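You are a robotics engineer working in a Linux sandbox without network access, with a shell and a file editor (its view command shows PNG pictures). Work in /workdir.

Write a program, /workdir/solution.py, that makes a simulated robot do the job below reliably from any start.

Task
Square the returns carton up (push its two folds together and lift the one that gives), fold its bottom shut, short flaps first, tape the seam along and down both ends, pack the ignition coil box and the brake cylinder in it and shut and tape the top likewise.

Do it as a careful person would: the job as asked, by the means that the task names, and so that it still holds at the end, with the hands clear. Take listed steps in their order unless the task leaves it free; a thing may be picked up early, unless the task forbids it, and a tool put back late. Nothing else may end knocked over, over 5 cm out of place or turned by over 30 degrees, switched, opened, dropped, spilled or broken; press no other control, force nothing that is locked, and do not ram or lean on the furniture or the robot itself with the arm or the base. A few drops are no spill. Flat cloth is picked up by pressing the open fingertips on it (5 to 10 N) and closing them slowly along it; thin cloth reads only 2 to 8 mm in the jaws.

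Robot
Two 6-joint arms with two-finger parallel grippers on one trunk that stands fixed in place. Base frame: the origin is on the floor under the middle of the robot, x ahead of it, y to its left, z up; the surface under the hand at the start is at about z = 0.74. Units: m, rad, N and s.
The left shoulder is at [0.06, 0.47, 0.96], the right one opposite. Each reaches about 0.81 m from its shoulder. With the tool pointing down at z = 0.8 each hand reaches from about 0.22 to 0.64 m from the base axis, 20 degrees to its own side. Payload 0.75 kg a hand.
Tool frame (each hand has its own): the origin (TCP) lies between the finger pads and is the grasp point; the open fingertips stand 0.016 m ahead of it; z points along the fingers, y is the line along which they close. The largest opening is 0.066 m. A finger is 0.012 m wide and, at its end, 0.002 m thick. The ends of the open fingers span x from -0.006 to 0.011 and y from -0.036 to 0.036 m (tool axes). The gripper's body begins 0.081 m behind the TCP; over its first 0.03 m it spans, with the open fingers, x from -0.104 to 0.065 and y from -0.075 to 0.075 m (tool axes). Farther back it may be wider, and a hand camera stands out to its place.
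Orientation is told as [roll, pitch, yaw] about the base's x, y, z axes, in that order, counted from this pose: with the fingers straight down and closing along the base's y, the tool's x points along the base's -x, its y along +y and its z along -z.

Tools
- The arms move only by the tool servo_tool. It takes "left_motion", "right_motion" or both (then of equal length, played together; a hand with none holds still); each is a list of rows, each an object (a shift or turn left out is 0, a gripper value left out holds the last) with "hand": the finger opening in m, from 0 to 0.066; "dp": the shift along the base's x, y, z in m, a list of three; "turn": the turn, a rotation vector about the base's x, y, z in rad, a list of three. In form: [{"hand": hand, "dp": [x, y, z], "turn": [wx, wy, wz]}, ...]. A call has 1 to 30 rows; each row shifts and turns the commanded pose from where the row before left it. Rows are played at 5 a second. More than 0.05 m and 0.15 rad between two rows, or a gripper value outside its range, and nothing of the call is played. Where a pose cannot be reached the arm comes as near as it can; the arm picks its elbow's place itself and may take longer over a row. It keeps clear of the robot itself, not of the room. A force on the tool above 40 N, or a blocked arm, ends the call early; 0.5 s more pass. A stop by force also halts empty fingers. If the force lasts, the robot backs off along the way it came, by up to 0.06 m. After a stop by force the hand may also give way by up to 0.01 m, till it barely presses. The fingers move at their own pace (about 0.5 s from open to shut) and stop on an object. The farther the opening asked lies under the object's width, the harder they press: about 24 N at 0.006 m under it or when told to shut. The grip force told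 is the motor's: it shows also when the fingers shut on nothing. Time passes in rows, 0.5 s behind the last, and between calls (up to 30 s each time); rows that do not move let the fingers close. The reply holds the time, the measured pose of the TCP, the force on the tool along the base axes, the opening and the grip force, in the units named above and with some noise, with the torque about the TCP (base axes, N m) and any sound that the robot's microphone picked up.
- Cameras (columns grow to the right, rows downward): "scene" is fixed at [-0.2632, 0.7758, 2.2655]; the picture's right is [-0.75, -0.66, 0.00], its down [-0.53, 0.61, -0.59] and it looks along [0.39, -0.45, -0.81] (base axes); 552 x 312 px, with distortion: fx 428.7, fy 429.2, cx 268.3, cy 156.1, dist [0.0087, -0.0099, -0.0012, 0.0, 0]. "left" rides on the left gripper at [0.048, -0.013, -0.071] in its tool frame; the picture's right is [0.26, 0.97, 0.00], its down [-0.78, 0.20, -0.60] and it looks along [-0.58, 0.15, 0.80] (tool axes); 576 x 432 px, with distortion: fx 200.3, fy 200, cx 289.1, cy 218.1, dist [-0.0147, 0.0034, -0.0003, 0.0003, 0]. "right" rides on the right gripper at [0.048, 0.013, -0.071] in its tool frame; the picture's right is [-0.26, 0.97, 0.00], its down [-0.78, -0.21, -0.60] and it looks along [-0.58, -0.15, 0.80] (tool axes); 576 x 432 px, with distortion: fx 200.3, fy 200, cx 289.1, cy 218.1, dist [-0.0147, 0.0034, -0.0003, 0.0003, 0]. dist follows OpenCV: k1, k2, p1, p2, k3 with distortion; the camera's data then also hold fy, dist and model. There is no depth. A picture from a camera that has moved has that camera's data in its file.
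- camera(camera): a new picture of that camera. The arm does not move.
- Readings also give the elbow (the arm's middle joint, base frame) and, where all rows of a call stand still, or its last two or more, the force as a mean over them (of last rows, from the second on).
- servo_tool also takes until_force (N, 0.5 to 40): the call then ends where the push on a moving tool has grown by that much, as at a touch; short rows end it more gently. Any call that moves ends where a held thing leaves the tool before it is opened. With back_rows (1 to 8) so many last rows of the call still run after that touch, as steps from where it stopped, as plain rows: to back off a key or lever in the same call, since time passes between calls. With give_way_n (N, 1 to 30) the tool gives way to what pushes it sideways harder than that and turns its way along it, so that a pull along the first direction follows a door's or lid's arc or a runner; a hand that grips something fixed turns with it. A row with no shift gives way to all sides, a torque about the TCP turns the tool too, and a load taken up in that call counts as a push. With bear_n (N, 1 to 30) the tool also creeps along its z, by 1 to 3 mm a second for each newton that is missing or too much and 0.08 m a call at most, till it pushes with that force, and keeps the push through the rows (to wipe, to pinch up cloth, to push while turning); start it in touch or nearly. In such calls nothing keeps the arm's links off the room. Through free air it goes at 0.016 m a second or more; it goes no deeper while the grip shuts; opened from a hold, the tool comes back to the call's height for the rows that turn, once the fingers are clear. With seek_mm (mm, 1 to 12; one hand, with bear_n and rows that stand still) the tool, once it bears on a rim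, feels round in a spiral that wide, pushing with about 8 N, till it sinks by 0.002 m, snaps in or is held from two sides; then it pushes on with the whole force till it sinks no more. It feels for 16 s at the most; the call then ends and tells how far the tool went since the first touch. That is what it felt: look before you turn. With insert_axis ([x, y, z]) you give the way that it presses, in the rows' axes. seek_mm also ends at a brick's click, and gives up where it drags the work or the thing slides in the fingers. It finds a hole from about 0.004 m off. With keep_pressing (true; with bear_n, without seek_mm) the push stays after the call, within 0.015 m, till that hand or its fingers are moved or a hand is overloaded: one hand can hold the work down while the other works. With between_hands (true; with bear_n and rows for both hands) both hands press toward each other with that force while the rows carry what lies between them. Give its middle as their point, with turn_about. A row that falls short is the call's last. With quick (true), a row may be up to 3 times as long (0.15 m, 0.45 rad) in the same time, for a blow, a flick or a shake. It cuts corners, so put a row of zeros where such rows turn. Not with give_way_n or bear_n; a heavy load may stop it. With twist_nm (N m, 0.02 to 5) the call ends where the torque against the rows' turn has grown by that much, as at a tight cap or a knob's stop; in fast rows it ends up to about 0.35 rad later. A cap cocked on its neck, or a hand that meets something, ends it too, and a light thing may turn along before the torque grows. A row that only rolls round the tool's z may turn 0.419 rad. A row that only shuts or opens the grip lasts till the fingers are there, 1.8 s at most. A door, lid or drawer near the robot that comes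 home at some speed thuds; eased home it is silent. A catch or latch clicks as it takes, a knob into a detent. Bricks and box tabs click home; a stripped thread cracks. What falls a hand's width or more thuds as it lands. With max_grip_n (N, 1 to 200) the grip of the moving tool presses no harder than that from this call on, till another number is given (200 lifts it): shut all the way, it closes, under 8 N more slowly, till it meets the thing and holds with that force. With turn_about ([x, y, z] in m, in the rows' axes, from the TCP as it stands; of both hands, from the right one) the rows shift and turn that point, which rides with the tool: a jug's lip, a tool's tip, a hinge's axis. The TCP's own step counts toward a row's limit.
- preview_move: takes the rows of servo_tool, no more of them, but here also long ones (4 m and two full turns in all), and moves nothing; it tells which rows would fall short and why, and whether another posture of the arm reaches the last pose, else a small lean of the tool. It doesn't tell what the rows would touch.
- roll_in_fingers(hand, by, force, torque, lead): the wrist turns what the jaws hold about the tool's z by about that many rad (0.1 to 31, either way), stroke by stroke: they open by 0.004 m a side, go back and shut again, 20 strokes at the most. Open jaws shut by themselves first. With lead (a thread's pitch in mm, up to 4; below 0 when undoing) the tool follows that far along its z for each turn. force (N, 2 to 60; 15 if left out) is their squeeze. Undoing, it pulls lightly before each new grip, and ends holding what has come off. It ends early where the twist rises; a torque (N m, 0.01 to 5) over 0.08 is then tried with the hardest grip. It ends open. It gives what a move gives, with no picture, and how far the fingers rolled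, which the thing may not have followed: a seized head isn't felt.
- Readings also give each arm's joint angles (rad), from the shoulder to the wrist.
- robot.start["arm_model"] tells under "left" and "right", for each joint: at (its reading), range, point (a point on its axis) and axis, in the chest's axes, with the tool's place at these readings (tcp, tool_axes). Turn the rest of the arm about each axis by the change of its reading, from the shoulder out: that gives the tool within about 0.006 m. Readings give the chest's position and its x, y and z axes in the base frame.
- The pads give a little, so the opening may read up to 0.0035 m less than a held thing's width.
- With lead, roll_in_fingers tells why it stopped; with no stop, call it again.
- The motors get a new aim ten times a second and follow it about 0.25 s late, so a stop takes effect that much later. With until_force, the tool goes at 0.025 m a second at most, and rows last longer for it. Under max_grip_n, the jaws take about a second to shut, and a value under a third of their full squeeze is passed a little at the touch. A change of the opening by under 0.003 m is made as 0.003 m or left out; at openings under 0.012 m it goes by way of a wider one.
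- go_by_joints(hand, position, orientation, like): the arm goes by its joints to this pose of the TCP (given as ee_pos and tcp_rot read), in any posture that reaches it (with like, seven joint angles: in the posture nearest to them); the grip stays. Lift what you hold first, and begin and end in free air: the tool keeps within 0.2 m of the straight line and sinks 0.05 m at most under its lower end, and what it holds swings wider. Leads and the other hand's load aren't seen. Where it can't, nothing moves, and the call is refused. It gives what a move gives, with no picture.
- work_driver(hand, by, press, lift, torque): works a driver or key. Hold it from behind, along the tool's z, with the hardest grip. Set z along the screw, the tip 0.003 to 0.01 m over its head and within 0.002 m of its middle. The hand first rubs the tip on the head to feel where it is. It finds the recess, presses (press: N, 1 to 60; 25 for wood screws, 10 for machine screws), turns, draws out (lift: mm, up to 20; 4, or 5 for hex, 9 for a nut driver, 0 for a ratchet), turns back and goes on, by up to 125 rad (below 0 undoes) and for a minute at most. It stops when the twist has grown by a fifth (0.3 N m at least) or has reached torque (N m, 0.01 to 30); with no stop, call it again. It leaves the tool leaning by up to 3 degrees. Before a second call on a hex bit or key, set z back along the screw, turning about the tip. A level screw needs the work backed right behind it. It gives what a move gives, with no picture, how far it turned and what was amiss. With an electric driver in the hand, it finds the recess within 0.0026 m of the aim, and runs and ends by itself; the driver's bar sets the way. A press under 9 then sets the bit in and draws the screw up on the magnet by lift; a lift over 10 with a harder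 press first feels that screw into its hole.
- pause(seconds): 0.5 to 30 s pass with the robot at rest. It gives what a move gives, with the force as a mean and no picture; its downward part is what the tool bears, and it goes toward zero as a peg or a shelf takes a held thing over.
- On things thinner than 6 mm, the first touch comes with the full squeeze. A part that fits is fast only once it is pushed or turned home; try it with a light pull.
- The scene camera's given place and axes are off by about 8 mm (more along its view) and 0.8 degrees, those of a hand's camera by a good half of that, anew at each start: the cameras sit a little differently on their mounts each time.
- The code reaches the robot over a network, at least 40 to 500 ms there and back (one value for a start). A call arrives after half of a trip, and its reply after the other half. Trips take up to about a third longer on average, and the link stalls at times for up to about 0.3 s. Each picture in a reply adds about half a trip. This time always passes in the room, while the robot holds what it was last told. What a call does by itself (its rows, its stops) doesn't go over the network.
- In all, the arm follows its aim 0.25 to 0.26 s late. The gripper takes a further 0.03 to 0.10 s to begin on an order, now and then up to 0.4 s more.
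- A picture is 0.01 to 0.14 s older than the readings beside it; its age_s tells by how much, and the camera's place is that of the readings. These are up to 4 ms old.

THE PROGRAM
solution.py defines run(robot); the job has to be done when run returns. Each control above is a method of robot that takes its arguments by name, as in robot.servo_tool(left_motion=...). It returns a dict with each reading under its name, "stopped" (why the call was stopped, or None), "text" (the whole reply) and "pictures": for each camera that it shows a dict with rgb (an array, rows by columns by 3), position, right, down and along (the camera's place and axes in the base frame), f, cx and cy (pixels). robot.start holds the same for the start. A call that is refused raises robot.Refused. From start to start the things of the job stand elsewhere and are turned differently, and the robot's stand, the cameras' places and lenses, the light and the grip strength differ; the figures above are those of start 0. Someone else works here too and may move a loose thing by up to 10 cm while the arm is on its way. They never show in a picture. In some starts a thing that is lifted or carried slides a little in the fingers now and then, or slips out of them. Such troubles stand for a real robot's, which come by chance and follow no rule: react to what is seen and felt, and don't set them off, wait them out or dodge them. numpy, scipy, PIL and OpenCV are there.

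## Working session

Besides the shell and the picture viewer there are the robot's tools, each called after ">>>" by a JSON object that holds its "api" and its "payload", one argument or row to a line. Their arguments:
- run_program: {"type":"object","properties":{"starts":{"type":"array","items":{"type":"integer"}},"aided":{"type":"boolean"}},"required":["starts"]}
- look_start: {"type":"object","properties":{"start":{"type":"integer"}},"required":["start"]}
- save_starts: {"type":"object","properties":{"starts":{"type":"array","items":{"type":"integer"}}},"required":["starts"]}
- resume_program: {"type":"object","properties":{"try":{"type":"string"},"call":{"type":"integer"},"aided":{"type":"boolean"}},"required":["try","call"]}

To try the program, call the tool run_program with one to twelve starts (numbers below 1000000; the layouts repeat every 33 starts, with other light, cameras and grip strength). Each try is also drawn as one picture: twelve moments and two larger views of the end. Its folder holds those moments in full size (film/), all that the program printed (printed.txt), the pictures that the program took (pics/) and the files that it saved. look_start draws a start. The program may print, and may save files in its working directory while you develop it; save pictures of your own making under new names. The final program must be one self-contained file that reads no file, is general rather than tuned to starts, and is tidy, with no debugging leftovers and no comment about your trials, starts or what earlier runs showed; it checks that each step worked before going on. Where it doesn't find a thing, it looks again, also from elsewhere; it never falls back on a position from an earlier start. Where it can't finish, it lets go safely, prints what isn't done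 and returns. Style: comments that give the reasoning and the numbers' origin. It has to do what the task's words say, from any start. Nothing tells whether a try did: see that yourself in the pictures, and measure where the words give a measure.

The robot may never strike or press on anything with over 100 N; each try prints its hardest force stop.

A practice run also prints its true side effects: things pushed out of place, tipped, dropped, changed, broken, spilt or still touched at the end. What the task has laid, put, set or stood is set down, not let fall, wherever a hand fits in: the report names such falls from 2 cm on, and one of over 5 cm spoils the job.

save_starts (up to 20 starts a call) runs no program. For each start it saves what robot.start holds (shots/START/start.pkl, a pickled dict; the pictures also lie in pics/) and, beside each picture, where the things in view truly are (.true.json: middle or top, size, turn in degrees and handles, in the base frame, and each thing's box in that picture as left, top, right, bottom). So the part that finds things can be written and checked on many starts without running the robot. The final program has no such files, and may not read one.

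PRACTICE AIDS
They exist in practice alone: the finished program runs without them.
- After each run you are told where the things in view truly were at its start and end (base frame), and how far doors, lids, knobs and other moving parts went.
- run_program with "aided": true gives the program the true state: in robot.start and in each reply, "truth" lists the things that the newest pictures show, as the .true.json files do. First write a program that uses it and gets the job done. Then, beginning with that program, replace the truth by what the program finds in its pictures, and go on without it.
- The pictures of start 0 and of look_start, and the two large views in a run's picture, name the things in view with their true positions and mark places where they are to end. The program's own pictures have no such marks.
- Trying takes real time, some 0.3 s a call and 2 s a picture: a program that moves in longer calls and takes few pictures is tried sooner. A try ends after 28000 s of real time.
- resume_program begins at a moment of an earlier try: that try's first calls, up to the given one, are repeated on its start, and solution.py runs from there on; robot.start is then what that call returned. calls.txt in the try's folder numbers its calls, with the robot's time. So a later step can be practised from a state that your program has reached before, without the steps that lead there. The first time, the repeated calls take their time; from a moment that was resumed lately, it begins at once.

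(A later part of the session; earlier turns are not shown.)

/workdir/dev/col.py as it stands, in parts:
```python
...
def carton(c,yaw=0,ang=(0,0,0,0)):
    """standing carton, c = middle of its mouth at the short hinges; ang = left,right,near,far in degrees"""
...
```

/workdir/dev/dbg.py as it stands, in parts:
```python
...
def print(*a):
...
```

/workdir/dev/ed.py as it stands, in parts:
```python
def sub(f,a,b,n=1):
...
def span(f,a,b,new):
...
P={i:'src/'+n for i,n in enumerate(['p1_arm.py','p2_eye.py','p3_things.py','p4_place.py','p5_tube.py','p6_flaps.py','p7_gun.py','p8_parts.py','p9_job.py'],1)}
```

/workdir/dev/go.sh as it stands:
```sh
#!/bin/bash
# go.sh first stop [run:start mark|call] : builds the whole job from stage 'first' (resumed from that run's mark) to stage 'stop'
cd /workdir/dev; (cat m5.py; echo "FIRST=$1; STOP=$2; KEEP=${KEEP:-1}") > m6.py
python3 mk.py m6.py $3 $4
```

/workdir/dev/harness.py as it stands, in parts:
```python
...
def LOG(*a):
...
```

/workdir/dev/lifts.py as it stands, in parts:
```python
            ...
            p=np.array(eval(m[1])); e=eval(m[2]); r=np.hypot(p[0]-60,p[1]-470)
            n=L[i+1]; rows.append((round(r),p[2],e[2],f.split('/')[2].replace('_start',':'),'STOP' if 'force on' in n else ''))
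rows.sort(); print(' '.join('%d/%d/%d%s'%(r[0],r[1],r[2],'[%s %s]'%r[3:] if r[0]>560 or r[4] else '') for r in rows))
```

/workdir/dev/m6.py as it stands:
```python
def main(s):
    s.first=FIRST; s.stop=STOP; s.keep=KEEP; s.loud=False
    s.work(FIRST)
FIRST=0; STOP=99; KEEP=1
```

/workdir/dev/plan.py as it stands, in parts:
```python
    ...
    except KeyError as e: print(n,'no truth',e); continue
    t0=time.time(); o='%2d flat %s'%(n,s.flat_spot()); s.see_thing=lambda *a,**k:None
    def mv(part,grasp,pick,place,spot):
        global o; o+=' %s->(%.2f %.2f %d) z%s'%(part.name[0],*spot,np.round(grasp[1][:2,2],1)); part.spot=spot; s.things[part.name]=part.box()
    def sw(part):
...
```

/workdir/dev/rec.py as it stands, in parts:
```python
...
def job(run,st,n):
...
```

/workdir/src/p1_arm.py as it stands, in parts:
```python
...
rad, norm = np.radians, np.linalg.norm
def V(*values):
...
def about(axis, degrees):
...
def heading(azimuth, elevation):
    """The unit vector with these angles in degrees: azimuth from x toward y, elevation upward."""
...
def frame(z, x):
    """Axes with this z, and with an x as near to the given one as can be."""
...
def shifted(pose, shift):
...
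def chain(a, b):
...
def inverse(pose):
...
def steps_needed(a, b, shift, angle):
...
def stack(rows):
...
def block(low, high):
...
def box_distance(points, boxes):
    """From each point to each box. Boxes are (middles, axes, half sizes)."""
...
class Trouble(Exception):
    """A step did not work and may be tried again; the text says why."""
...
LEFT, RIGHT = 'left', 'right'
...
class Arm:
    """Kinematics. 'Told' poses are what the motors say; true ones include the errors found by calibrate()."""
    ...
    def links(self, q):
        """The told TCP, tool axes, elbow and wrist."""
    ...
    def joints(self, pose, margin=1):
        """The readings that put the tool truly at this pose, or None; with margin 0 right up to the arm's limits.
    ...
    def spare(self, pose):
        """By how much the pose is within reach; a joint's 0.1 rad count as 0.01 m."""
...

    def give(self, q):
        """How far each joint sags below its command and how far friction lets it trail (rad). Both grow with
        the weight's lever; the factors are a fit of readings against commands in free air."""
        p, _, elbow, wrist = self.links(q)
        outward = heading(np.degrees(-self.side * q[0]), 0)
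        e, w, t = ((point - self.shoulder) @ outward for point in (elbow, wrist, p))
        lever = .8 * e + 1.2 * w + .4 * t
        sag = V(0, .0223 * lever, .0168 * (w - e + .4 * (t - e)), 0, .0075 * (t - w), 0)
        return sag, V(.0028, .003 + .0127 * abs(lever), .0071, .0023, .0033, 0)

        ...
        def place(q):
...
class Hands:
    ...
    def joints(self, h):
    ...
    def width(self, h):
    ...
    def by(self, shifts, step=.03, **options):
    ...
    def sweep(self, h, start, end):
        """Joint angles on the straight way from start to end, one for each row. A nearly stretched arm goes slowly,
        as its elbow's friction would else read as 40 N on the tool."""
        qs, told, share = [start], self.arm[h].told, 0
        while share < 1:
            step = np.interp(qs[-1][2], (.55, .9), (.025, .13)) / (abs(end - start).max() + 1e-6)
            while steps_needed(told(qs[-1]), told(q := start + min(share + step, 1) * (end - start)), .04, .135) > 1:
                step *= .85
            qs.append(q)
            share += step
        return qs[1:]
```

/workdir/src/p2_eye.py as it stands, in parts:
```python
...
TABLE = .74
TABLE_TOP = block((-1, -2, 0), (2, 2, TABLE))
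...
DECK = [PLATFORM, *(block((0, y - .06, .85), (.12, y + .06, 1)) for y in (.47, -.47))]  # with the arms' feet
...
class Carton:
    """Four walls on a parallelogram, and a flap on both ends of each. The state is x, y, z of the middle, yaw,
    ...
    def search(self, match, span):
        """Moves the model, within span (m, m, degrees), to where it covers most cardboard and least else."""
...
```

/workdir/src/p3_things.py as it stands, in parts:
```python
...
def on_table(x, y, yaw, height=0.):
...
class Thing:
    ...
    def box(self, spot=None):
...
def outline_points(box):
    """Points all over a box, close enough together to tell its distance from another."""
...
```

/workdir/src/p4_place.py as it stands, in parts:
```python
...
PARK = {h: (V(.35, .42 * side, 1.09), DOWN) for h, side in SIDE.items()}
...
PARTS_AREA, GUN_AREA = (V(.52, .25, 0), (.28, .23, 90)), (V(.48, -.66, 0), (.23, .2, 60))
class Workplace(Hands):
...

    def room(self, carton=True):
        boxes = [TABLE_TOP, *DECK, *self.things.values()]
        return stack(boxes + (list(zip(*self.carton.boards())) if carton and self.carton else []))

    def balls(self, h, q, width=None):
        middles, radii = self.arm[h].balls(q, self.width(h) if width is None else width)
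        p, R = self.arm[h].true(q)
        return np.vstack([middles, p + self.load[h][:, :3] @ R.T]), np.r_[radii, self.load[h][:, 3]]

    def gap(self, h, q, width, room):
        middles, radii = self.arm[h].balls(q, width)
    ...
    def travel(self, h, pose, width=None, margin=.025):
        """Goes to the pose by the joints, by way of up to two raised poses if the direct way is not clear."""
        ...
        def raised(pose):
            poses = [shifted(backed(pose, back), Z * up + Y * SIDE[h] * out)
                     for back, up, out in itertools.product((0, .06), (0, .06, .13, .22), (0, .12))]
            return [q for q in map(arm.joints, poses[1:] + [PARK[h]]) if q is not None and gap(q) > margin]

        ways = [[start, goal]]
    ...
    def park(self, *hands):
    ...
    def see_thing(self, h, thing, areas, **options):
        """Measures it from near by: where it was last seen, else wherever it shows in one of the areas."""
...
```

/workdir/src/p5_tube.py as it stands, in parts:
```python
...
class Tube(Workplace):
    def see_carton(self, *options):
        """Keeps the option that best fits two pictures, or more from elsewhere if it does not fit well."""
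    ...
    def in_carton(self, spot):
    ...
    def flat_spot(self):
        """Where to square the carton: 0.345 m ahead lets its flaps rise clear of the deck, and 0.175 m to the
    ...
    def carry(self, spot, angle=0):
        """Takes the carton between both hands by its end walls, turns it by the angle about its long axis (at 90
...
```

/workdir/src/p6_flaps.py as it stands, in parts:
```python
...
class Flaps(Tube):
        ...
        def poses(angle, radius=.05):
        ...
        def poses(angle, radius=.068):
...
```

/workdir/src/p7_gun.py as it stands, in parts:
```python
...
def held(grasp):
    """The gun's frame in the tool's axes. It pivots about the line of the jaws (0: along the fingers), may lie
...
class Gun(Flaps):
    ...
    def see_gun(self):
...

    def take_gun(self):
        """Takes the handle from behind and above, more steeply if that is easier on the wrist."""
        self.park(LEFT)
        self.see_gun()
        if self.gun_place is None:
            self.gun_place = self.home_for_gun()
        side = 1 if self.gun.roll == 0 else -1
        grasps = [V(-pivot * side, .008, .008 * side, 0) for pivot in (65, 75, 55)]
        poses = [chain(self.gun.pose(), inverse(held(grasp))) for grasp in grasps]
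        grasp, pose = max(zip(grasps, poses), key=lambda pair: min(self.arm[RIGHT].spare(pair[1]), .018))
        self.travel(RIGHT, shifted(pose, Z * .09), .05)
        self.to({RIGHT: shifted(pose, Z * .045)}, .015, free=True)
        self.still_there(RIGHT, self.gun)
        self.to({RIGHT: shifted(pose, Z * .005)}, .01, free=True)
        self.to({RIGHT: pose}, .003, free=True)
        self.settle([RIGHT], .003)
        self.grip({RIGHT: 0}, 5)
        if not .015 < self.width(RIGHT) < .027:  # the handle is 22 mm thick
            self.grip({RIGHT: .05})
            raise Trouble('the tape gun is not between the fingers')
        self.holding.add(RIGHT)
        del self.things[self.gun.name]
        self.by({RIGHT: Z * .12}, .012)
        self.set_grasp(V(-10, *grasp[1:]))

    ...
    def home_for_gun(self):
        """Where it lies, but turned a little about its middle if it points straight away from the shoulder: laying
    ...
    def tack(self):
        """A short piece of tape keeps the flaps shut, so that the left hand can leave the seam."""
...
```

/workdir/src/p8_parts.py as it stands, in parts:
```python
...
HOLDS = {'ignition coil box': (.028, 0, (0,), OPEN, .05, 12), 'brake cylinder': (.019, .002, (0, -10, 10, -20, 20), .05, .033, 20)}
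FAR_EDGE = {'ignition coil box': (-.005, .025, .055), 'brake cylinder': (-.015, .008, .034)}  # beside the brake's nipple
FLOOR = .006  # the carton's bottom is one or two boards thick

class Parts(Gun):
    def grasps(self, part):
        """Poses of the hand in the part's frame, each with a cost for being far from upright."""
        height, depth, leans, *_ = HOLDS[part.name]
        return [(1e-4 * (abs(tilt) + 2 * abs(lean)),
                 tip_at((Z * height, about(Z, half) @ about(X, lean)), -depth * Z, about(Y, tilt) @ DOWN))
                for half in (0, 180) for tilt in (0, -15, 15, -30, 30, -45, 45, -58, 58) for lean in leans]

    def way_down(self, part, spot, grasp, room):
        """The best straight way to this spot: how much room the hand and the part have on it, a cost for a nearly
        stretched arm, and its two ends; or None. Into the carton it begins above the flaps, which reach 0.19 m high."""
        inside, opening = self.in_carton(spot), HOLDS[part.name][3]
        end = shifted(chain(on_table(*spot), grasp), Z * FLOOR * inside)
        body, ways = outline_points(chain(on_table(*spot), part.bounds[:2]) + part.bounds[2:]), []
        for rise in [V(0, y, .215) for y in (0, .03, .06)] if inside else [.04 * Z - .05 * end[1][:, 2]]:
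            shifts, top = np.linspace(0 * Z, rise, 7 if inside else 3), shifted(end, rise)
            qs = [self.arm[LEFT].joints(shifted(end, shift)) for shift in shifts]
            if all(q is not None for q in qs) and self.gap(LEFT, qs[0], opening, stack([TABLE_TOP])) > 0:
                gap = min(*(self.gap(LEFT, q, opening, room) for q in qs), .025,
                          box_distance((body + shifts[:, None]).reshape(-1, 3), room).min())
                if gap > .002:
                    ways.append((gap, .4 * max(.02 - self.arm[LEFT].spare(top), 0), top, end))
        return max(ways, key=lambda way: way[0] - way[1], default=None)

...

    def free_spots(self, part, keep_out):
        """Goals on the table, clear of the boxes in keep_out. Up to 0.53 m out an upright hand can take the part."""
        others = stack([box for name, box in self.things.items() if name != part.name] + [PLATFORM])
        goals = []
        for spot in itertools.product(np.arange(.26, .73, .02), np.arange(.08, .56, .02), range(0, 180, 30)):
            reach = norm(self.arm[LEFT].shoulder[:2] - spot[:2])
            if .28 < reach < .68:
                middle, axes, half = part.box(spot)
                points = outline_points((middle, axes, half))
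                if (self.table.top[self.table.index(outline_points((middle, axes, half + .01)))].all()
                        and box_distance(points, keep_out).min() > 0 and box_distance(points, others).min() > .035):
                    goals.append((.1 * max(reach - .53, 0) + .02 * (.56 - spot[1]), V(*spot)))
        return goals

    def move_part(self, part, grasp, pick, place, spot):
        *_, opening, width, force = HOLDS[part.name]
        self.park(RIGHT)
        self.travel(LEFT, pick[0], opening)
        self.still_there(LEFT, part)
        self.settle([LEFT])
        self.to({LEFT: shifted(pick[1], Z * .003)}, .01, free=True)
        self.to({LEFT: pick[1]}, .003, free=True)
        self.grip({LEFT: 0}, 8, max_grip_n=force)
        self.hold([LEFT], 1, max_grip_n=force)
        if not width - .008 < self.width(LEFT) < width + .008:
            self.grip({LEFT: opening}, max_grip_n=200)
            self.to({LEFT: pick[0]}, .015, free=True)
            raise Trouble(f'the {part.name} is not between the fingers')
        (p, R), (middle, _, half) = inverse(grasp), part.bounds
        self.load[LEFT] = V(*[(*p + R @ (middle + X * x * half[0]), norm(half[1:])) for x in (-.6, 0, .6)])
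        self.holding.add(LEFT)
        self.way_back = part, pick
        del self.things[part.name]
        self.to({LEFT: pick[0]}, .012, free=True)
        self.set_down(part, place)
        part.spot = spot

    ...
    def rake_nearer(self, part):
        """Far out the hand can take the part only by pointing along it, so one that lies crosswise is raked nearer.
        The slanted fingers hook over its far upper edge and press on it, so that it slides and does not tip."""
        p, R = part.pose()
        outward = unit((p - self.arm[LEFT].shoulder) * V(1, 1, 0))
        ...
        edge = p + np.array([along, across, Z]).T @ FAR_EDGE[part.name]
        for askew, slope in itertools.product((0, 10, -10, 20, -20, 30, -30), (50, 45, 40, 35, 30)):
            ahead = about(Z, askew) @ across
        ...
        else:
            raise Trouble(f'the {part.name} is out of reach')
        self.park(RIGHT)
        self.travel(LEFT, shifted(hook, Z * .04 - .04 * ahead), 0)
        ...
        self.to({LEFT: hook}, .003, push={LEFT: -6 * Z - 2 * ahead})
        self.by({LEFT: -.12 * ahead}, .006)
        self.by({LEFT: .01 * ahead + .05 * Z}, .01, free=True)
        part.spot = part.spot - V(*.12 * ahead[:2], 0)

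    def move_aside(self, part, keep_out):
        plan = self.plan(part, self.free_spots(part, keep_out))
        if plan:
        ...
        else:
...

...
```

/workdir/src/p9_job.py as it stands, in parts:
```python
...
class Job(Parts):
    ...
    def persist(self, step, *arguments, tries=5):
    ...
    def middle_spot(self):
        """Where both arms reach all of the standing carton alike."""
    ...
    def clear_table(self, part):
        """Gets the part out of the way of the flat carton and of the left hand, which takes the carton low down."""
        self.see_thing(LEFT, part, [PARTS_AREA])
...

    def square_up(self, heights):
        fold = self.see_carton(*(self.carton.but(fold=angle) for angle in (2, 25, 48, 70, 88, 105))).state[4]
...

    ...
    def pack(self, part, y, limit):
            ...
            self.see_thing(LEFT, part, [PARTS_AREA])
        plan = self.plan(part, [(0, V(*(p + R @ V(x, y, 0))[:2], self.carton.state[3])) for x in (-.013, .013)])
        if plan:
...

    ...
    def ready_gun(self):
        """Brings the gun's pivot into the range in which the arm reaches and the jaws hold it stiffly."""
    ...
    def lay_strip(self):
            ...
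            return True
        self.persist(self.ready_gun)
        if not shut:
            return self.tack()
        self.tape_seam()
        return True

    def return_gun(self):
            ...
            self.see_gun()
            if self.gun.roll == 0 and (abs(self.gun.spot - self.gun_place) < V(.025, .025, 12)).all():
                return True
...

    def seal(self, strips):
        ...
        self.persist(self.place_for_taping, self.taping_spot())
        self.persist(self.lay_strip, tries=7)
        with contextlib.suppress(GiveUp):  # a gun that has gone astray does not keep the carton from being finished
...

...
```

```bash
cd /workdir/dev; cat ed.py; cat > t_m.py <<'E'
from env import *
import re
arm=Arm(LEFT)
def M(p,z):
    q=None
    for x in (X,-X,Y):
        q=arm.joints((p,frame(z,x)),0)
        if q is not None: break
    if q is None: return -1
    P_,_,el,w=arm.links(q); o=heading(np.degrees(-q[0]),0); e,w,t=((a-arm.shoulder)@o for a in (el,w,P_)); return .8*e+1.2*w+.8*t
out=[]
for f in sorted(glob.glob('../runs/09[6-8]_start*/loud.txt')):
    L=open(f).read().split('\n'); z=None
    for i,l in enumerate(L):
        m=re.search(r'plan (\w).*array\((\[[^\]]*\])\), \[',l)
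        if m: z=np.array(eval(m[2])); n=m[1]
        m=re.match(r'#\d+ \w+>move_part L\((\S+)\) e(\S+) F(\S+) w(\d+) ',l)
        if m and 25<int(m[4]) and re.search('set_down|NOTE',L[i+1]) and z is not None:
            p=np.array(eval(m[1]))/1e3; a=M(p,z); b=M(p+.05*z-.04*Z,z)
            if max(a,b)>1.29: out.append((round(a,2),round(b,2),n,f.split('/')[2].replace('_start',':'),eval(m[2])[2],'STOP' if 'force on' in L[i+1] else ''))
for o in sorted(out): print(*o,end=' | ')
print('\ninside', [round(M(V(x,y,.993),V(*z)),2) for x,y,z in ((.33,-.036,(0,-.17,-.98)),(.356,-.037,(.26,-.17,-.95)),(.33,-.036,(-.26,-.17,-.95)),(.33,.015,(0,0,-1)),(.36,.015,(0,0,-1)))])
d=V(math.cos(rad(-18)),math.sin(rad(-18)),0)
print('exp',[(r,t,round(M(V(*(arm.shoulder+r*d)[:2],.87),d*math.sin(rad(t))-Z*math.cos(rad(t))),2)) for r,t in ((.57,0),(.61,25),(.63,25),(.65,25))])
E
python3 t_m.py
```

```text
def sub(f,a,b,n=1):
    f='/workdir/'+f; s=open(f).read(); assert s.count(a)==n,(f,a,s.count(a)); open(f,'w').write(s.replace(a,b))
def span(f,a,b,new):
    f='/workdir/'+f; s=open(f).read(); assert s.count(a)==1,(f,a,s.count(a)); i=s.index(a); j=s.index(b,i) if b else len(s); open(f,'w').write(s[:i]+new+s[j:])
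P={i:'src/'+n for i,n in enumerate(['p1_arm.py','p2_eye.py','p3_things.py','p4_place.py','p5_tube.py','p6_flaps.py','p7_gun.py','p8_parts.py','p9_job.py'],1)}
1.32 1.31 b 098:25 0  | 1.33 1.34 i 098:18 -4  | 1.37 1.41 i 098:22 -7  | 1.37 1.46 i 098:15 -9  | 1.38 1.39 i 098:16 -4  | 1.38 1.43 b 098:5 -8 STOP | 1.38 1.43 b 098:5 -8 STOP | 1.38 1.43 b 098:5 -6 STOP | 1.4 1.42 b 098:26 -5  | 1.41 1.46 b 098:21 -7 STOP | 1.46 -1 b 098:21 -6  | 1.47 -1 b 098:5 2 STOP | 1.48 -1 b 098:5 -1  | 1.49 -1 b 098:5 -3  | 
inside [np.float64(1.31), np.float64(1.29), -1, np.float64(1.24), np.float64(1.29)]
exp [(0.57, 0, np.float64(1.36)), (0.61, 25, np.float64(1.31)), (0.63, 25, np.float64(1.36)), (0.65, 25, np.float64(1.41))]
```

```bash
cd /workdir; cp -r src old/src_098; cd dev; cat > e.py <<'E'
from ed import *
span(P[1],'    def give(self, q):','        sag = V(0,','''    def reaches(self, q):
        """How far out from the shoulder the elbow, the wrist and the TCP are."""
        p, _, elbow, wrist = self.links(q)
        return (np.array([elbow, wrist, p]) - self.shoulder) @ heading(np.degrees(-self.side * q[0]), 0)

    def strain(self, q, weight=0):
        """The moment about the shoulder, in kg m, of the arm's own weight and of a load in N. The motor lifts
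        1.36 briskly and 1.46 only slowly; beyond that the arm stays behind till the call is stopped."""
        return self.reaches(q) @ V(.8, 1.2, .4 + weight / 10)

    def give(self, q):
        """How far each joint sags below its command and how far friction lets it trail (rad). Both grow with
        the weight's lever; the factors are a fit of readings against commands in free air."""
        (e, w, t), lever = self.reaches(q), self.strain(q)
''')
span(P[1],'        """Joint angles on the straight way from start to end','            while steps_needed(told','''        """Joint angles on the straight way from start to end, one for each row. An arm that is nearly stretched
        or near the end of its strength goes slowly, as it would else be stopped for force in free air."""
        qs, told, share = [start], self.arm[h].told, 0
        while share < 1:
            strain = self.arm[h].strain(qs[-1], self.burden[h][0][2])
            step = min(np.interp(qs[-1][2], (.55, .9), (.025, .13)), np.interp(strain, (1.3, 1.38), (.13, .02)))
            step /= abs(end - start).max() + 1e-6
''')
sub(P[4],'''            return [q for q in map(arm.joints, poses[1:] + [PARK[h]]) if q is not None and gap(q) > margin]''',
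'''            return [q for q in map(arm.joints, poses[1:] + [PARK[h]])
                    if q is not None and gap(q) > margin and arm.strain(q, self.burden[h][0][2]) < 1.34]''')
sub(P[4],'''    def room(self, carton=True):
        boxes = [TABLE_TOP, *DECK, *self.things.values()]
        return stack(boxes + (list(zip(*self.carton.boards())) if carton and self.carton else []))
''','''    def room(self, carton=True):
        boxes = [TABLE_TOP, *DECK, *self.things.values()]
        return stack(boxes + (list(zip(*self.carton.boards())) if carton and self.carton else []))

    def beside(self, thing):
        """The boxes that a hand has to keep clear of when it goes down to this thing."""
        boards = [box for box in zip(*self.carton.boards()) if box[0][2] > TABLE + .02 or not self.carton.standing]
        return [*DECK, *boards, *(box for name, box in self.things.items()
                                  if name != thing.name and not self.in_carton(box[0]))]
''')
# ---- parts
sub(P[8],"FLOOR = .006 ","WEIGHT = 4  # N, of either part\nFLOOR = .006 ")
span(P[8],'    def way_down(','    def free_spots(','''    def way_down(self, part, spot, grasp, room, limit):
        """The best straight way to this spot that strains the arm less than the limit: how much room the hand and
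        the part have on it, a cost for stretch and strain, and its two ends; or None. Into the carton it begins
        above the flaps, which reach 0.19 m high."""
        arm, inside, opening = self.arm[LEFT], self.in_carton(spot), HOLDS[part.name][3]
        end = shifted(chain(on_table(*spot), grasp), Z * FLOOR * inside)
        body, ways = outline_points(chain(on_table(*spot), part.bounds[:2]) + part.bounds[2:]), []
        for rise in [V(0, y, .215) for y in (0, .03, .06)] if inside else [.04 * Z - .05 * end[1][:, 2]]:
            shifts, top = np.linspace(0 * Z, rise, 7 if inside else 3), shifted(end, rise)
            qs = [arm.joints(shifted(end, shift)) for shift in shifts]
            if all(q is not None for q in qs) and self.gap(LEFT, qs[0], opening, stack([TABLE_TOP])) > 0:
                gap = min(*(self.gap(LEFT, q, opening, room) for q in qs), .025,
                          box_distance((body + shifts[:, None]).reshape(-1, 3), room).min())
                strain = max(arm.strain(q, WEIGHT) for q in qs)
                if gap > .002 and strain < limit:
                    ways.append((gap, .4 * max(.02 - arm.spare(top), 0) + .15 * max(strain - 1.33, 0), top, end))
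        return max(ways, key=lambda way: way[0] - way[1], default=None)

    def plan(self, part, goals, limit, later=()):
        """The ways down to the part and to the best of the goals (cost, spot) with one and the same grasp, or None.
        The second way also keeps clear of the boxes in later, so that the part can be fetched once they are there."""
        now, then = stack(self.beside(part)), stack([*self.beside(part), *later])
        picks = [(cost, grasp, self.way_down(part, part.spot, grasp, now, limit)) for cost, grasp in self.grasps(part)]
        best, found = -1, None
        for (price, spot), (cost, grasp, pick) in itertools.product(sorted(goals, key=lambda goal: goal[0]), picks):
            if pick and pick[0] - pick[1] - price - cost > best and (place := self.way_down(part, spot, grasp, then, 1.4)):
                score = min(pick[0], place[0]) - pick[1] - place[1] - price - cost
                if score > best:
                    best, found = score, (grasp, pick[2:], place[2:], spot)
        LOG('  plan', part.name, part.spot, found and '%s %.4f %s %s' % (found[3], best, np.round(found[0][1][:, 2], 2), V(*[self.arm[LEFT].strain(self.arm[LEFT].joints(w[1]), WEIGHT) for w in found[1:3]]).round(2)))
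        return found

''')
sub(P[8],"if not width - .008 < self.width(LEFT) < width + .008:","if not width - .008 < self.width(LEFT) < width + .003:")
sub(P[8],"        self.holding.add(LEFT)\n","        self.burden[LEFT] = WEIGHT * Z, p + R @ middle\n        self.holding.add(LEFT)\n")
span(P[8],"        for askew, slope in itertools.product((0, 10","        else:\n            raise Trouble(f'the {part.name} is out","""        room, body = stack(self.beside(part)), outline_points(part.box())
        for length, askew, slope in itertools.product((.12, .08, .05), (0, 10, -10, 20, -20, 30, -30), range(50, 25, -5)):
            ahead = about(Z, askew) @ across
            axes = frame(ahead - Z * math.tan(rad(slope)), Z)
            hook, shifts = (edge + axes @ V(.008, 0, .003), axes), np.linspace(0 * Z, -length * ahead, 7)
            if (ahead @ outward > .4 and all(self.arm[LEFT].spare(shifted(hook, shift)) > .006 for shift in shifts)
                    and all(self.gap(LEFT, self.arm[LEFT].joints(shifted(hook, shift)), 0, room) > 0
                            and box_distance(body + shift, room).min() > 0 for shift in shifts)):
                break
""")
sub(P[8],"self.by({LEFT: -.12 * ahead}, .006)","self.by({LEFT: -length * ahead}, .006)")
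sub(P[8],"V(*.12 * ahead[:2], 0)","V(*length * ahead[:2], 0)")
sub(P[8],"""    def move_aside(self, part, keep_out):
        plan = self.plan(part, self.free_spots(part, keep_out))""","""    def move_aside(self, part, keep_out, later=()):
        plan = self.plan(part, self.free_spots(part, keep_out), 1.47, later)""")
sub(P[9],"for x in (-.013, .013)])","for x in (-.013, .013)], 1.4)")
span(P[9],'        """Gets the part out of the way','    def square_up','''        """Gets the part out of the way of the flat carton and of the left hand, which takes the carton low down,
        and away from where the carton will stand with its flaps spread."""
        self.see_thing(LEFT, part, [PARTS_AREA])
        flats = [(*carton.pose(), V(.16, .235, .1)) for carton in (self.carton, Carton(*self.flat_spot()))]
        middle = self.middle_spot()
        lanes = [block((0, -1, 0), (middle[0] + x, y, 1)) for x, y in ((.115, .35), (.16, .13))]
        if box_distance(outline_points(part.box()), stack([*lanes, flats[1]])).min() > -.008:
            return True
        self.move_aside(part, stack([*lanes, *flats]), [(*on_table(*middle), V(.135, .135, .19))])

''')
sub(P[9],'''        self.persist(self.ready_gun)
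        if not shut:
            return self.tack()
''','''        if not self.ready_gun():
            return False
        if not shut:
            return self.tack()
''')
sub(P[9],"self.persist(self.lay_strip, tries=7)","self.persist(self.lay_strip, tries=12)")
sub(P[9],"if self.gun.roll == 0 and (abs(self.gun.spot - self.gun_place) < V(.025, .025, 12)).all():","if self.gun_is_home():")
span(P[7],'    def take_gun(self):','        self.travel(RIGHT, shifted(pose, Z * .09), .05)','''    def gun_is_home(self):
        return self.gun.roll == 0 and (abs(self.gun.spot - self.gun_place) < V(.025, .025, 12)).all()

    def gun_grasp(self):
        """Takes the handle from behind and above, more steeply if that is easier on the wrist or leaves more room.
        Gives the grasp and the tool's pose, or None."""
        arm, room, side, choice = self.arm[RIGHT], stack(self.beside(self.gun)), 1 if self.gun.roll == 0 else -1, []
        for pivot, x in (65, .008), (75, .008), (55, .008), (88, .008), (88, .03):
            grasp = V(-pivot * side, x, .008 * side, 0)
            pose = chain(self.gun.pose(), inverse(held(grasp)))
            qs = [arm.joints(shifted(pose, Z * up)) for up in (0, .03, .06, .09)]
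            if all(q is not None for q in qs) and (gap := min(self.gap(RIGHT, q, .05, room) for q in qs)) > .003:
                choice.append((min(arm.spare(pose), gap, .018 if pivot < 80 else .006), grasp, pose))
        return max(choice, key=lambda entry: entry[0])[1:] if choice else None

    def take_gun(self):
        """A gun that has fallen may have knocked the carton, or lie so close to it that the carton has to go."""
        self.park(LEFT)
        self.see_gun()
        if self.gun_place is None:
            self.gun_place = self.home_for_gun()
        elif not self.gun_is_home():
            self.see_carton()
        found = self.gun_grasp()
        if not found:
            self.carry(self.middle_spot())
            raise Trouble('there is no room to take the tape gun')
        grasp, pose = found
''')
E
python3 e.py; grep -n 'def in_carton' -A4 ../src/*.py; grep -n 'def carry' -A42 ../src/p5_tube.py; grep -n '^GUN = ' -B3 -A8 ../src/p3_things.py
```

```text
../src/p5_tube.py:46:    def in_carton(self, spot):
../src/p5_tube.py-47-        p, R = self.carton.pose()
../src/p5_tube.py-48-        return self.carton.standing and (abs((spot[:2] - p[:2]) @ R[:2, :2]) < V(SHORT, LONG) / 2).all()
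../src/p5_tube.py-49-
../src/p5_tube.py-50-    def flat_spot(self):
173:    def carry(self, spot, angle=0):
174-        """Takes the carton between both hands by its end walls, turns it by the angle about its long axis (at 90
175-        the side that faces the robot goes up) and stands it on the spot. The left hand is open and the right one shut,
176-        since three points always bear where four may not; the left fingertips lie 66 mm apart, so their friction
177-        turns the carton. Near the table the hands lean, by less than the 15 degrees up to which the tips grip."""
178-        c = self.carton
179-        p, flip = c.pose()[0], abs(angle) == 180
180-        new = Carton(*spot, True, c.state[4], *c.state[5:].reshape(2, 4)[::-1 if angle else 1])
181-        goal, hands = new.pose()[0], functools.partial(end_holds, up=-Z if flip else Z)
182-
183-        def squeeze(yaw):
184-            return {h: -12 * side * heading(yaw + 90, 0) for h, side in SIDE.items()}
185-
186-        yaw, high = c.state[3], TABLE + .2 if angle else p[2] + .006
187-        lean = (20, -12) if flip else (12, 0) if angle else (12, 12)
188-        for h, pose in hands(p + Z * .01, yaw, 0, lean[0], .04).items():
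189-            self.travel(h, pose, OPEN * (h == LEFT))
190-        self.to(hands(p - Z * .005, yaw, 0, lean[0], .008), .01, free=True)
191-        self.to(hands(p, yaw, 0, lean[0]), .002, push=squeeze(yaw))
192-        if (self.lag(RIGHT) - self.lag(LEFT)) @ heading(yaw + 90, 0) > .018:
193-            raise Trouble('the carton is not between the hands')
194-        self.to(hands(V(*p[:2], high), yaw, 0, 0 if angle else 12), .012)
195-        for share in np.linspace(0, 1, 4)[1:]:
196-            now = yaw + share * (spot[2] - yaw)
197-            self.to(hands(V(*(p + share * (goal - p))[:2], high), now, share * angle, 0 if angle else 12), .015,
198-                    push=squeeze(now))
199-        self.to(hands(goal + Z * (.015 if angle else .005), spot[2], angle, lean[1]), .01)
200-        self.to(hands(goal - Z * .004, spot[2], angle, lean[1]), .003)
201-        self.to(hands(goal, spot[2], angle, lean[1], .01), .003, free=True)
202-        self.to(hands(goal + Z * .02, spot[2], angle, lean[1], .05), .015, free=True)
203-        self.carton = new
98-# The shapes are measured in pictures. The tape gun's frame: x along the handle to the front, y toward the roll, z
99-# along the roll's axis, away from the side plate on which the gun lies.
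100-ROLL, ROLLER = V(.131, .027, 0), V(.234, -.033, 0)
101:GUN = [(rounded((-.06, -.011, -.018), (.06, .011, .018), .007), red),
102-       (cylinder(ROLL - .024 * Z, ROLL + .026 * Z, .053), orange),
103-       (cylinder(ROLL + .026 * Z, ROLL + .027 * Z, .036), red),
104-       (V(*[ROLL + .036 * heading(a, 0) - .025 * Z for a in range(22, 159, 17)]), red),
105-       (cylinder(ROLLER - .026 * Z, ROLLER + .026 * Z, .012), None),
106-       (corners(block((.054, -.014, -.029), (.1, .04, -.026))), None),
107-       (V(*[(*corner, z) for corner in ((.1, -.014), (.1, .04), (.14, .04), (.24, -.02), (.24, -.04))
108-            for z in (-.029, -.026)]), None)]
109-COIL_BOX = [(corners(block((-.055, -.025, 0), (.055, .025, .055))), blue),
```

```bash
cd /workdir/dev; cat > t_g.py <<'E'
from rec import *
import re
o=[]
for d in sorted(glob.glob('../runs/09[678]_start*')):
    run,st=map(int,re.findall(r'(\d+)_start(\d+)',d)[0]); ns=sorted(int(f.split('_')[-1][:-4]) for f in glob.glob(d+'/mark_ready_gun*'))
    if (run,st)==(98,16): ns=[ns[0],564,580,ns[-1]]
    else: ns=ns[:1]
    for n in ns:
        s=job(run,st,n); g=s.gun_grasp()
        o.append('%d:%d %s'%(run,st,g and '%d %.0f'%(g[0][0],1000*s.gap(RIGHT,s.arm[RIGHT].joints(g[1]),.05,stack(s.beside(s.gun))))))
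print(' | '.join(o))
E
python3 t_g.py; sed -i 's/^import fake; Parts.plan.*/Parts.plan.__globals__["LOG"]=lambda *a:None/' plan.py; sed -i "s/o+=' %s->(%.2f %.2f %d) z%s'%(part.name\[0\],\*spot,np.round(grasp\[1\]\[:2,2\],1))/o+=' %s%.2f>(%.2f %.2f)'%(part.name[0],s.arm[LEFT].strain(s.arm[LEFT].joints(pick[1]),4),*spot[:2])/; s/o='%2d flat %s'%(n,s.flat_spot())/o='%2d'%n/" plan.py; (timeout 560 python3 plan.py $(seq 0 16) > /tmp/pl1.txt 2>&1 & timeout 560 python3 plan.py $(seq 17 32) > /tmp/pl2.txt 2>&1; wait); cat /tmp/pl[12].txt | grep -v '^  plan' | cut -c1-200
```

```text
96:13 -65 54 | 96:14 -65 174 | 96:19 -65 160 | 96:2 -65 124 | 96:23 -75 116 | 96:3 -65 168 | 96:30 -65 174 | 97:10 -65 85 | 97:11 -75 180 | 97:12 -65 135 | 97:13 -65 54 | 97:14 -65 174 | 97:15 -65 154 | 97:16 -65 167 | 97:17 -65 104 | 97:5 -65 170 | 97:6 -75 89 | 97:8 -55 170 | 97:9 -55 171 | 98:15 -65 154 | 98:16 -65 166 | 98:16 None | 98:16 None | 98:16 -88 12 | 98:18 -65 185 | 98:19 -65 159 | 98:20 -65 75 | 98:21 -65 177 | 98:22 -65 176 | 98:24 -65 130 | 98:25 -65 151 | 98:26 -65 173 | 98:5 -65 170 | 98:7 -65 177
 0 i0.98>(0.34 0.38) b0.99>(0.48 0.38) || b1.02>(0.32 -0.04) i0.69>(0.32 0.01) 2s
 1 b0.96>(0.50 0.36) || b1.07>(0.32 -0.04) i1.33>(0.35 0.01) 2s
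 2 i1.29>(0.48 0.26) || b1.39>(0.32 -0.04) i1.12>(0.32 0.01) 1s
 3 b1.02>(0.50 0.26) || b1.14>(0.32 -0.04) SWINGi i1.38>(0.32 0.01) 2s
 4 b1.06>(0.48 0.28) || b1.05>(0.32 -0.04) i1.35>(0.32 0.01) 1s
 5 b0.98>(0.66 0.22) || b1.36>(0.40 0.20) b1.00>(0.32 -0.04) i1.34>(0.35 0.01) 2s
 6 || b0.91>(0.32 -0.04) i1.29>(0.32 0.01) 1s
 7 i1.19>(0.52 0.32) b0.81>(0.50 0.22) || b1.16>(0.32 -0.04) i1.16>(0.32 0.01) 2s
 8 i0.85>(0.52 0.28) b1.26>(0.54 0.16) || b1.32>(0.32 -0.04) i1.19>(0.32 0.01) 3s
 9 || b1.37>(0.35 -0.04) i1.36>(0.28 0.28) i0.69>(0.32 0.01) 1s
10 b0.80>(0.64 0.30) || b1.35>(0.35 -0.04) i1.11>(0.35 0.01) 2s
11 b0.98>(0.54 0.32) || b1.18>(0.35 -0.04) i1.34>(0.36 0.32) i0.79>(0.35 0.01) 2s
12 i0.83>(0.52 0.32) b1.15>(0.50 0.22) || b1.16>(0.32 -0.04) i1.16>(0.32 0.01) 2s
13 i1.03>(0.52 0.34) b0.85>(0.50 0.24) || b1.14>(0.32 -0.04) i1.14>(0.32 0.01) 2s
14 || b1.11>(0.35 -0.04) SWINGi i1.28>(0.35 0.01) 1s
15 b1.09>(0.50 0.24) || b1.16>(0.32 -0.04) i1.42>(0.44 0.24) i1.06>(0.32 0.01) 2s
16 i1.29>(0.58 0.30) b1.01>(0.54 0.18) || b1.29>(0.32 -0.04) i1.31>(0.32 0.01) 2s
17 b1.06>(0.50 0.34) || b1.08>(0.32 -0.04) i1.34>(0.32 0.34) i0.69>(0.32 0.01) 2s
18 b0.90>(0.34 0.44) || b0.67>(0.32 -0.04) i1.34>(0.32 0.01) 2s
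19 i1.04>(0.52 0.30) b0.83>(0.52 0.20) || b1.25>(0.32 -0.04) i1.17>(0.32 0.01) 2s
20 i1.23>(0.52 0.34) b0.91>(0.50 0.24) || b1.14>(0.32 -0.04) i1.14>(0.32 0.01) 2s
21 b1.12>(0.62 0.20) || b1.37>(0.28 0.22) b0.75>(0.32 -0.04) i1.26>(0.32 0.01) 2s
22 b1.05>(0.50 0.34) || b1.08>(0.32 -0.04) i1.30>(0.38 0.34) i0.82>(0.32 0.01) 2s
23 b0.84>(0.34 0.38) || b0.68>(0.35 -0.04) SWINGi i1.39>(0.35 0.01) 2s
24 b0.73>(0.48 0.44) || b1.01>(0.32 -0.04) i0.67>(0.32 0.01) 2s
25 b1.32>(0.66 0.28) || b1.31>(0.30 0.30) b0.67>(0.32 -0.04) i1.32>(0.32 0.01) 2s
26 i0.92>(0.50 0.20) || b1.39>(0.28 0.24) b0.72>(0.32 -0.04) i1.24>(0.32 0.01) 2s
27 || b1.32>(0.32 -0.04) SWINGi i1.36>(0.32 0.01) 1s
28 b0.91>(0.48 0.22) || b1.12>(0.32 -0.04) i1.38>(0.32 0.01) 1s
29 b1.14>(0.56 0.12) || b1.35>(0.32 -0.04) i1.30>(0.35 0.01) 3s
30 b0.88>(0.64 0.22) || b1.39>(0.35 -0.04) i1.32>(0.35 0.01) 1s
31 b1.14>(0.50 0.28) || b1.13>(0.32 -0.04) i1.37>(0.35 0.01) 2s
32 i1.19>(0.52 0.26) || b1.43>(0.30 0.26) b0.72>(0.32 -0.04) i1.21>(0.32 0.01) 2s
```

```bash
cd /workdir/dev; python3 - <<'E'
from ed import *
sub(P[8],'''        """Poses of the hand in the part's frame, each with a cost for being far from upright."""''','''        """Poses of the hand in the part's frame, each with a cost for being far from upright. A leaning hand stays a
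        little higher, or its lower finger would catch the brake's foot."""''')
sub(P[8],"about(X, lean)), -depth * Z,","about(X, lean)), Z * (7e-5 * abs(lean) - depth),")
E
python3 lat.py 098 | tail -28 | cut -c1-150; grep -c '' /dev/null; for d in ../runs/098_start*; do echo $d $(grep -c 'tape [.:#]' $d/log.txt) $(grep -B1 '^=====\|^- return_gun\|^- place_for' $d/log.txt | grep '  tape' | tr -s ' ' | tr '\n' '|'); done | cut -c9-200
```

```text
098:15 B L -2 top  -2  -2  -1   4   5 R  4 | e  2.2 dx -4 | est 38.3 -10.1 q 0.72 true 36.9 5 p 37.4>35.8 snap [-1]
098:15 T L -2 top   2   0   1   7   6 R  7 | e  2.0 dx -5 | est 37.3 -8.2 q 0.71 true 36.7 6 p 36.8>35.0 snap [-3, -1]
098:16 B L -4 top  -4  -8  -4  -1  -1 R -4 | e  0.4 dx  7 | est 36.3 -0.9 q 0.62 true 36.4 -1 p 35.8>35.7 snap [-1]
098:18 B L  4 top   4   3   9   9   9 R  6 | e  1.8 dx -4 | est 34.3 -1.6 q 0.72 true 33.0 14 p 33.2>30.5 snap [-1]
098:18 T L  2 top   2  -3  -1   0  -1 R-13 | e  3.2 dx -5 | est 36.6 -5.1 q 0.69 true 35.0 11 p 35.4>36.1 snap [-2, -1]
098:19 B L-75 top -68 -58 -46 -36 -30 R-22 | e  0.4 dx 45 | est 37.8 -10. q 0.65 true 37.4 7 p 37.3>35.2 snap [-1]
098:19 T L -5 top   0  -3  -2   3   2 R  0 | e  1.6 dx -9 | est 39.3 -10.2 q 0.63 true 38.1 9 p 38.3>37.8 snap [-2, -1]
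098:20 B L -9 top  -9  -8  -5   0  -2 R -2 | e  1.2 dx  1 | est 38.9 -11. q 0.62 true 39.6 -2 p 39.3>38.6 snap [-1]
098:20 T L -4 top  -4  -6  -2   0   1 R -2 | e  2.0 dx -1 | est 40.8 -13.3 q 0.63 true 40.1 -3 p 40.1>40.1 snap [-3, -1]
098:21 B L-69 top -68 -67 -65 -59 -58 R-57 | e  1.6 dx 66 | est 39.9 -6.2 q 0.68 true 37.8 5 p 38.2>37.8 snap [-1]
098:21 T L-10 top  -7 -14 -21 -21 -24 R-37 | e  1.8 dx 15 | est 39.6 -5.2 q 0.63 true 38.6 5 p 38.7>38.6 snap [-21, -2, -1]
098:22 B L-44 top -45 -43 -34 -31 -31 R-37 | e  1.8 dx 48 | est 40.8 -12.6 q 0.68 true 37.2 -2 p 37.7>36.6 snap [-1]
098:22 T L  7 top   4   3   8   7  10 R  0 | e  3.0 dx  0 | est 39.4 -11.8 q 0.65 true 36.8 -2 p 36.6>35.8 snap [-2, -1]
098:24 B L-68 top -64 -62 -59 -54 -55 R-53 | e  1.2 dx 60 | est 39. -4.9 q 0.64 true 37.5 6 p 37.9>36.4 snap [-1]
098:24 T L  0 top   0   0  -1   1   4 R  1 | e  2.0 dx  0 | est 39.5 -6.4 q 0.62 true 37.7 7 p 37.8>36.6 snap [-2, -1]
098:25 B L-49 top -41 -34 -25 -15  -9 R -6 | e  0.6 dx 28 | est 38.5 -12.6 q 0.63 true 36.7 -3 p 36.4>36.0 snap [-1]
098:26 B L-10 top  -7  -6  -2  -2  -2 R  0 | e  0.6 dx  3 | est 34.3 -6.4 q 0.6 true 36.4 -7 p 36.6>34.9 snap [-1]
098:26 T L -8 top  -6  -7  -7  -2  -2 R -8 | e  1.6 dx  4 | est 40. -10.1 q 0.6 true 41.1 -8 p 41.2>40.1 snap [-2, -1]
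098:5  B L -8 top  -3  -6  -1   0   2 R  2 | e  1.8 dx  0 | est 38. -13.3 q 0.48 true 40.7 -13 p 40.5>37.5 snap [-1]
098:7  B L  0 top   0  -2  -1   1   2 R  1 | e  1.4 dx -4 | est 38.9 -6.6 q 0.61 true 38.3 7 p 38.6>36.8 snap [-1]
098:7  T L  1 top  -2  -6  -3   0  -1 R -7 | e  0.0 dx -5 | est 41.9 -10.5 q 0.65 true 39.7 6 p 40.4>40.4 snap [-2, -1]
mean [-17.2 -15.4 -16.1 -12.8  -9.1  -8.3 -11.    1.5] sd [25.9 24.7 22.1 20.8 19.6 19.4 18.9  0.8]
0
098_start15 8 tape ######################## #### ####| tape ######################## #### ####|
098_start16 5 tape ######################## #### ####|
098_start18 11 tape ######################## #### ####| tape ######################## #### ####|
098_start19 7 tape ######################## #### ####| tape ######################## #### ####|
098_start20 7 tape ######################## #### ####| tape ######################## #### ####|
098_start21 11 tape ######################## #### ####| tape ######################## #### ####|
098_start22 4 tape ######################## #### ####| tape ######################## #### ####|
098_start24 4 tape ######################## #### ####| tape ######################## #### ####|
098_start25 6 tape ######################## #### ####|
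098_start26 11 tape ######################## #### ####| tape ######################## #### ####|
098_start5 2 tape ######################## #### ####|
098_start7 4 tape ######################## #### ####| tape ######################## #### ####|
```

```bash
cd /workdir/dev; ./go.sh 0 99; python3 dry.py 400 | grep -E 'TROUBLE|Error|calls|Stopped'
```

```text
 734 calls
```

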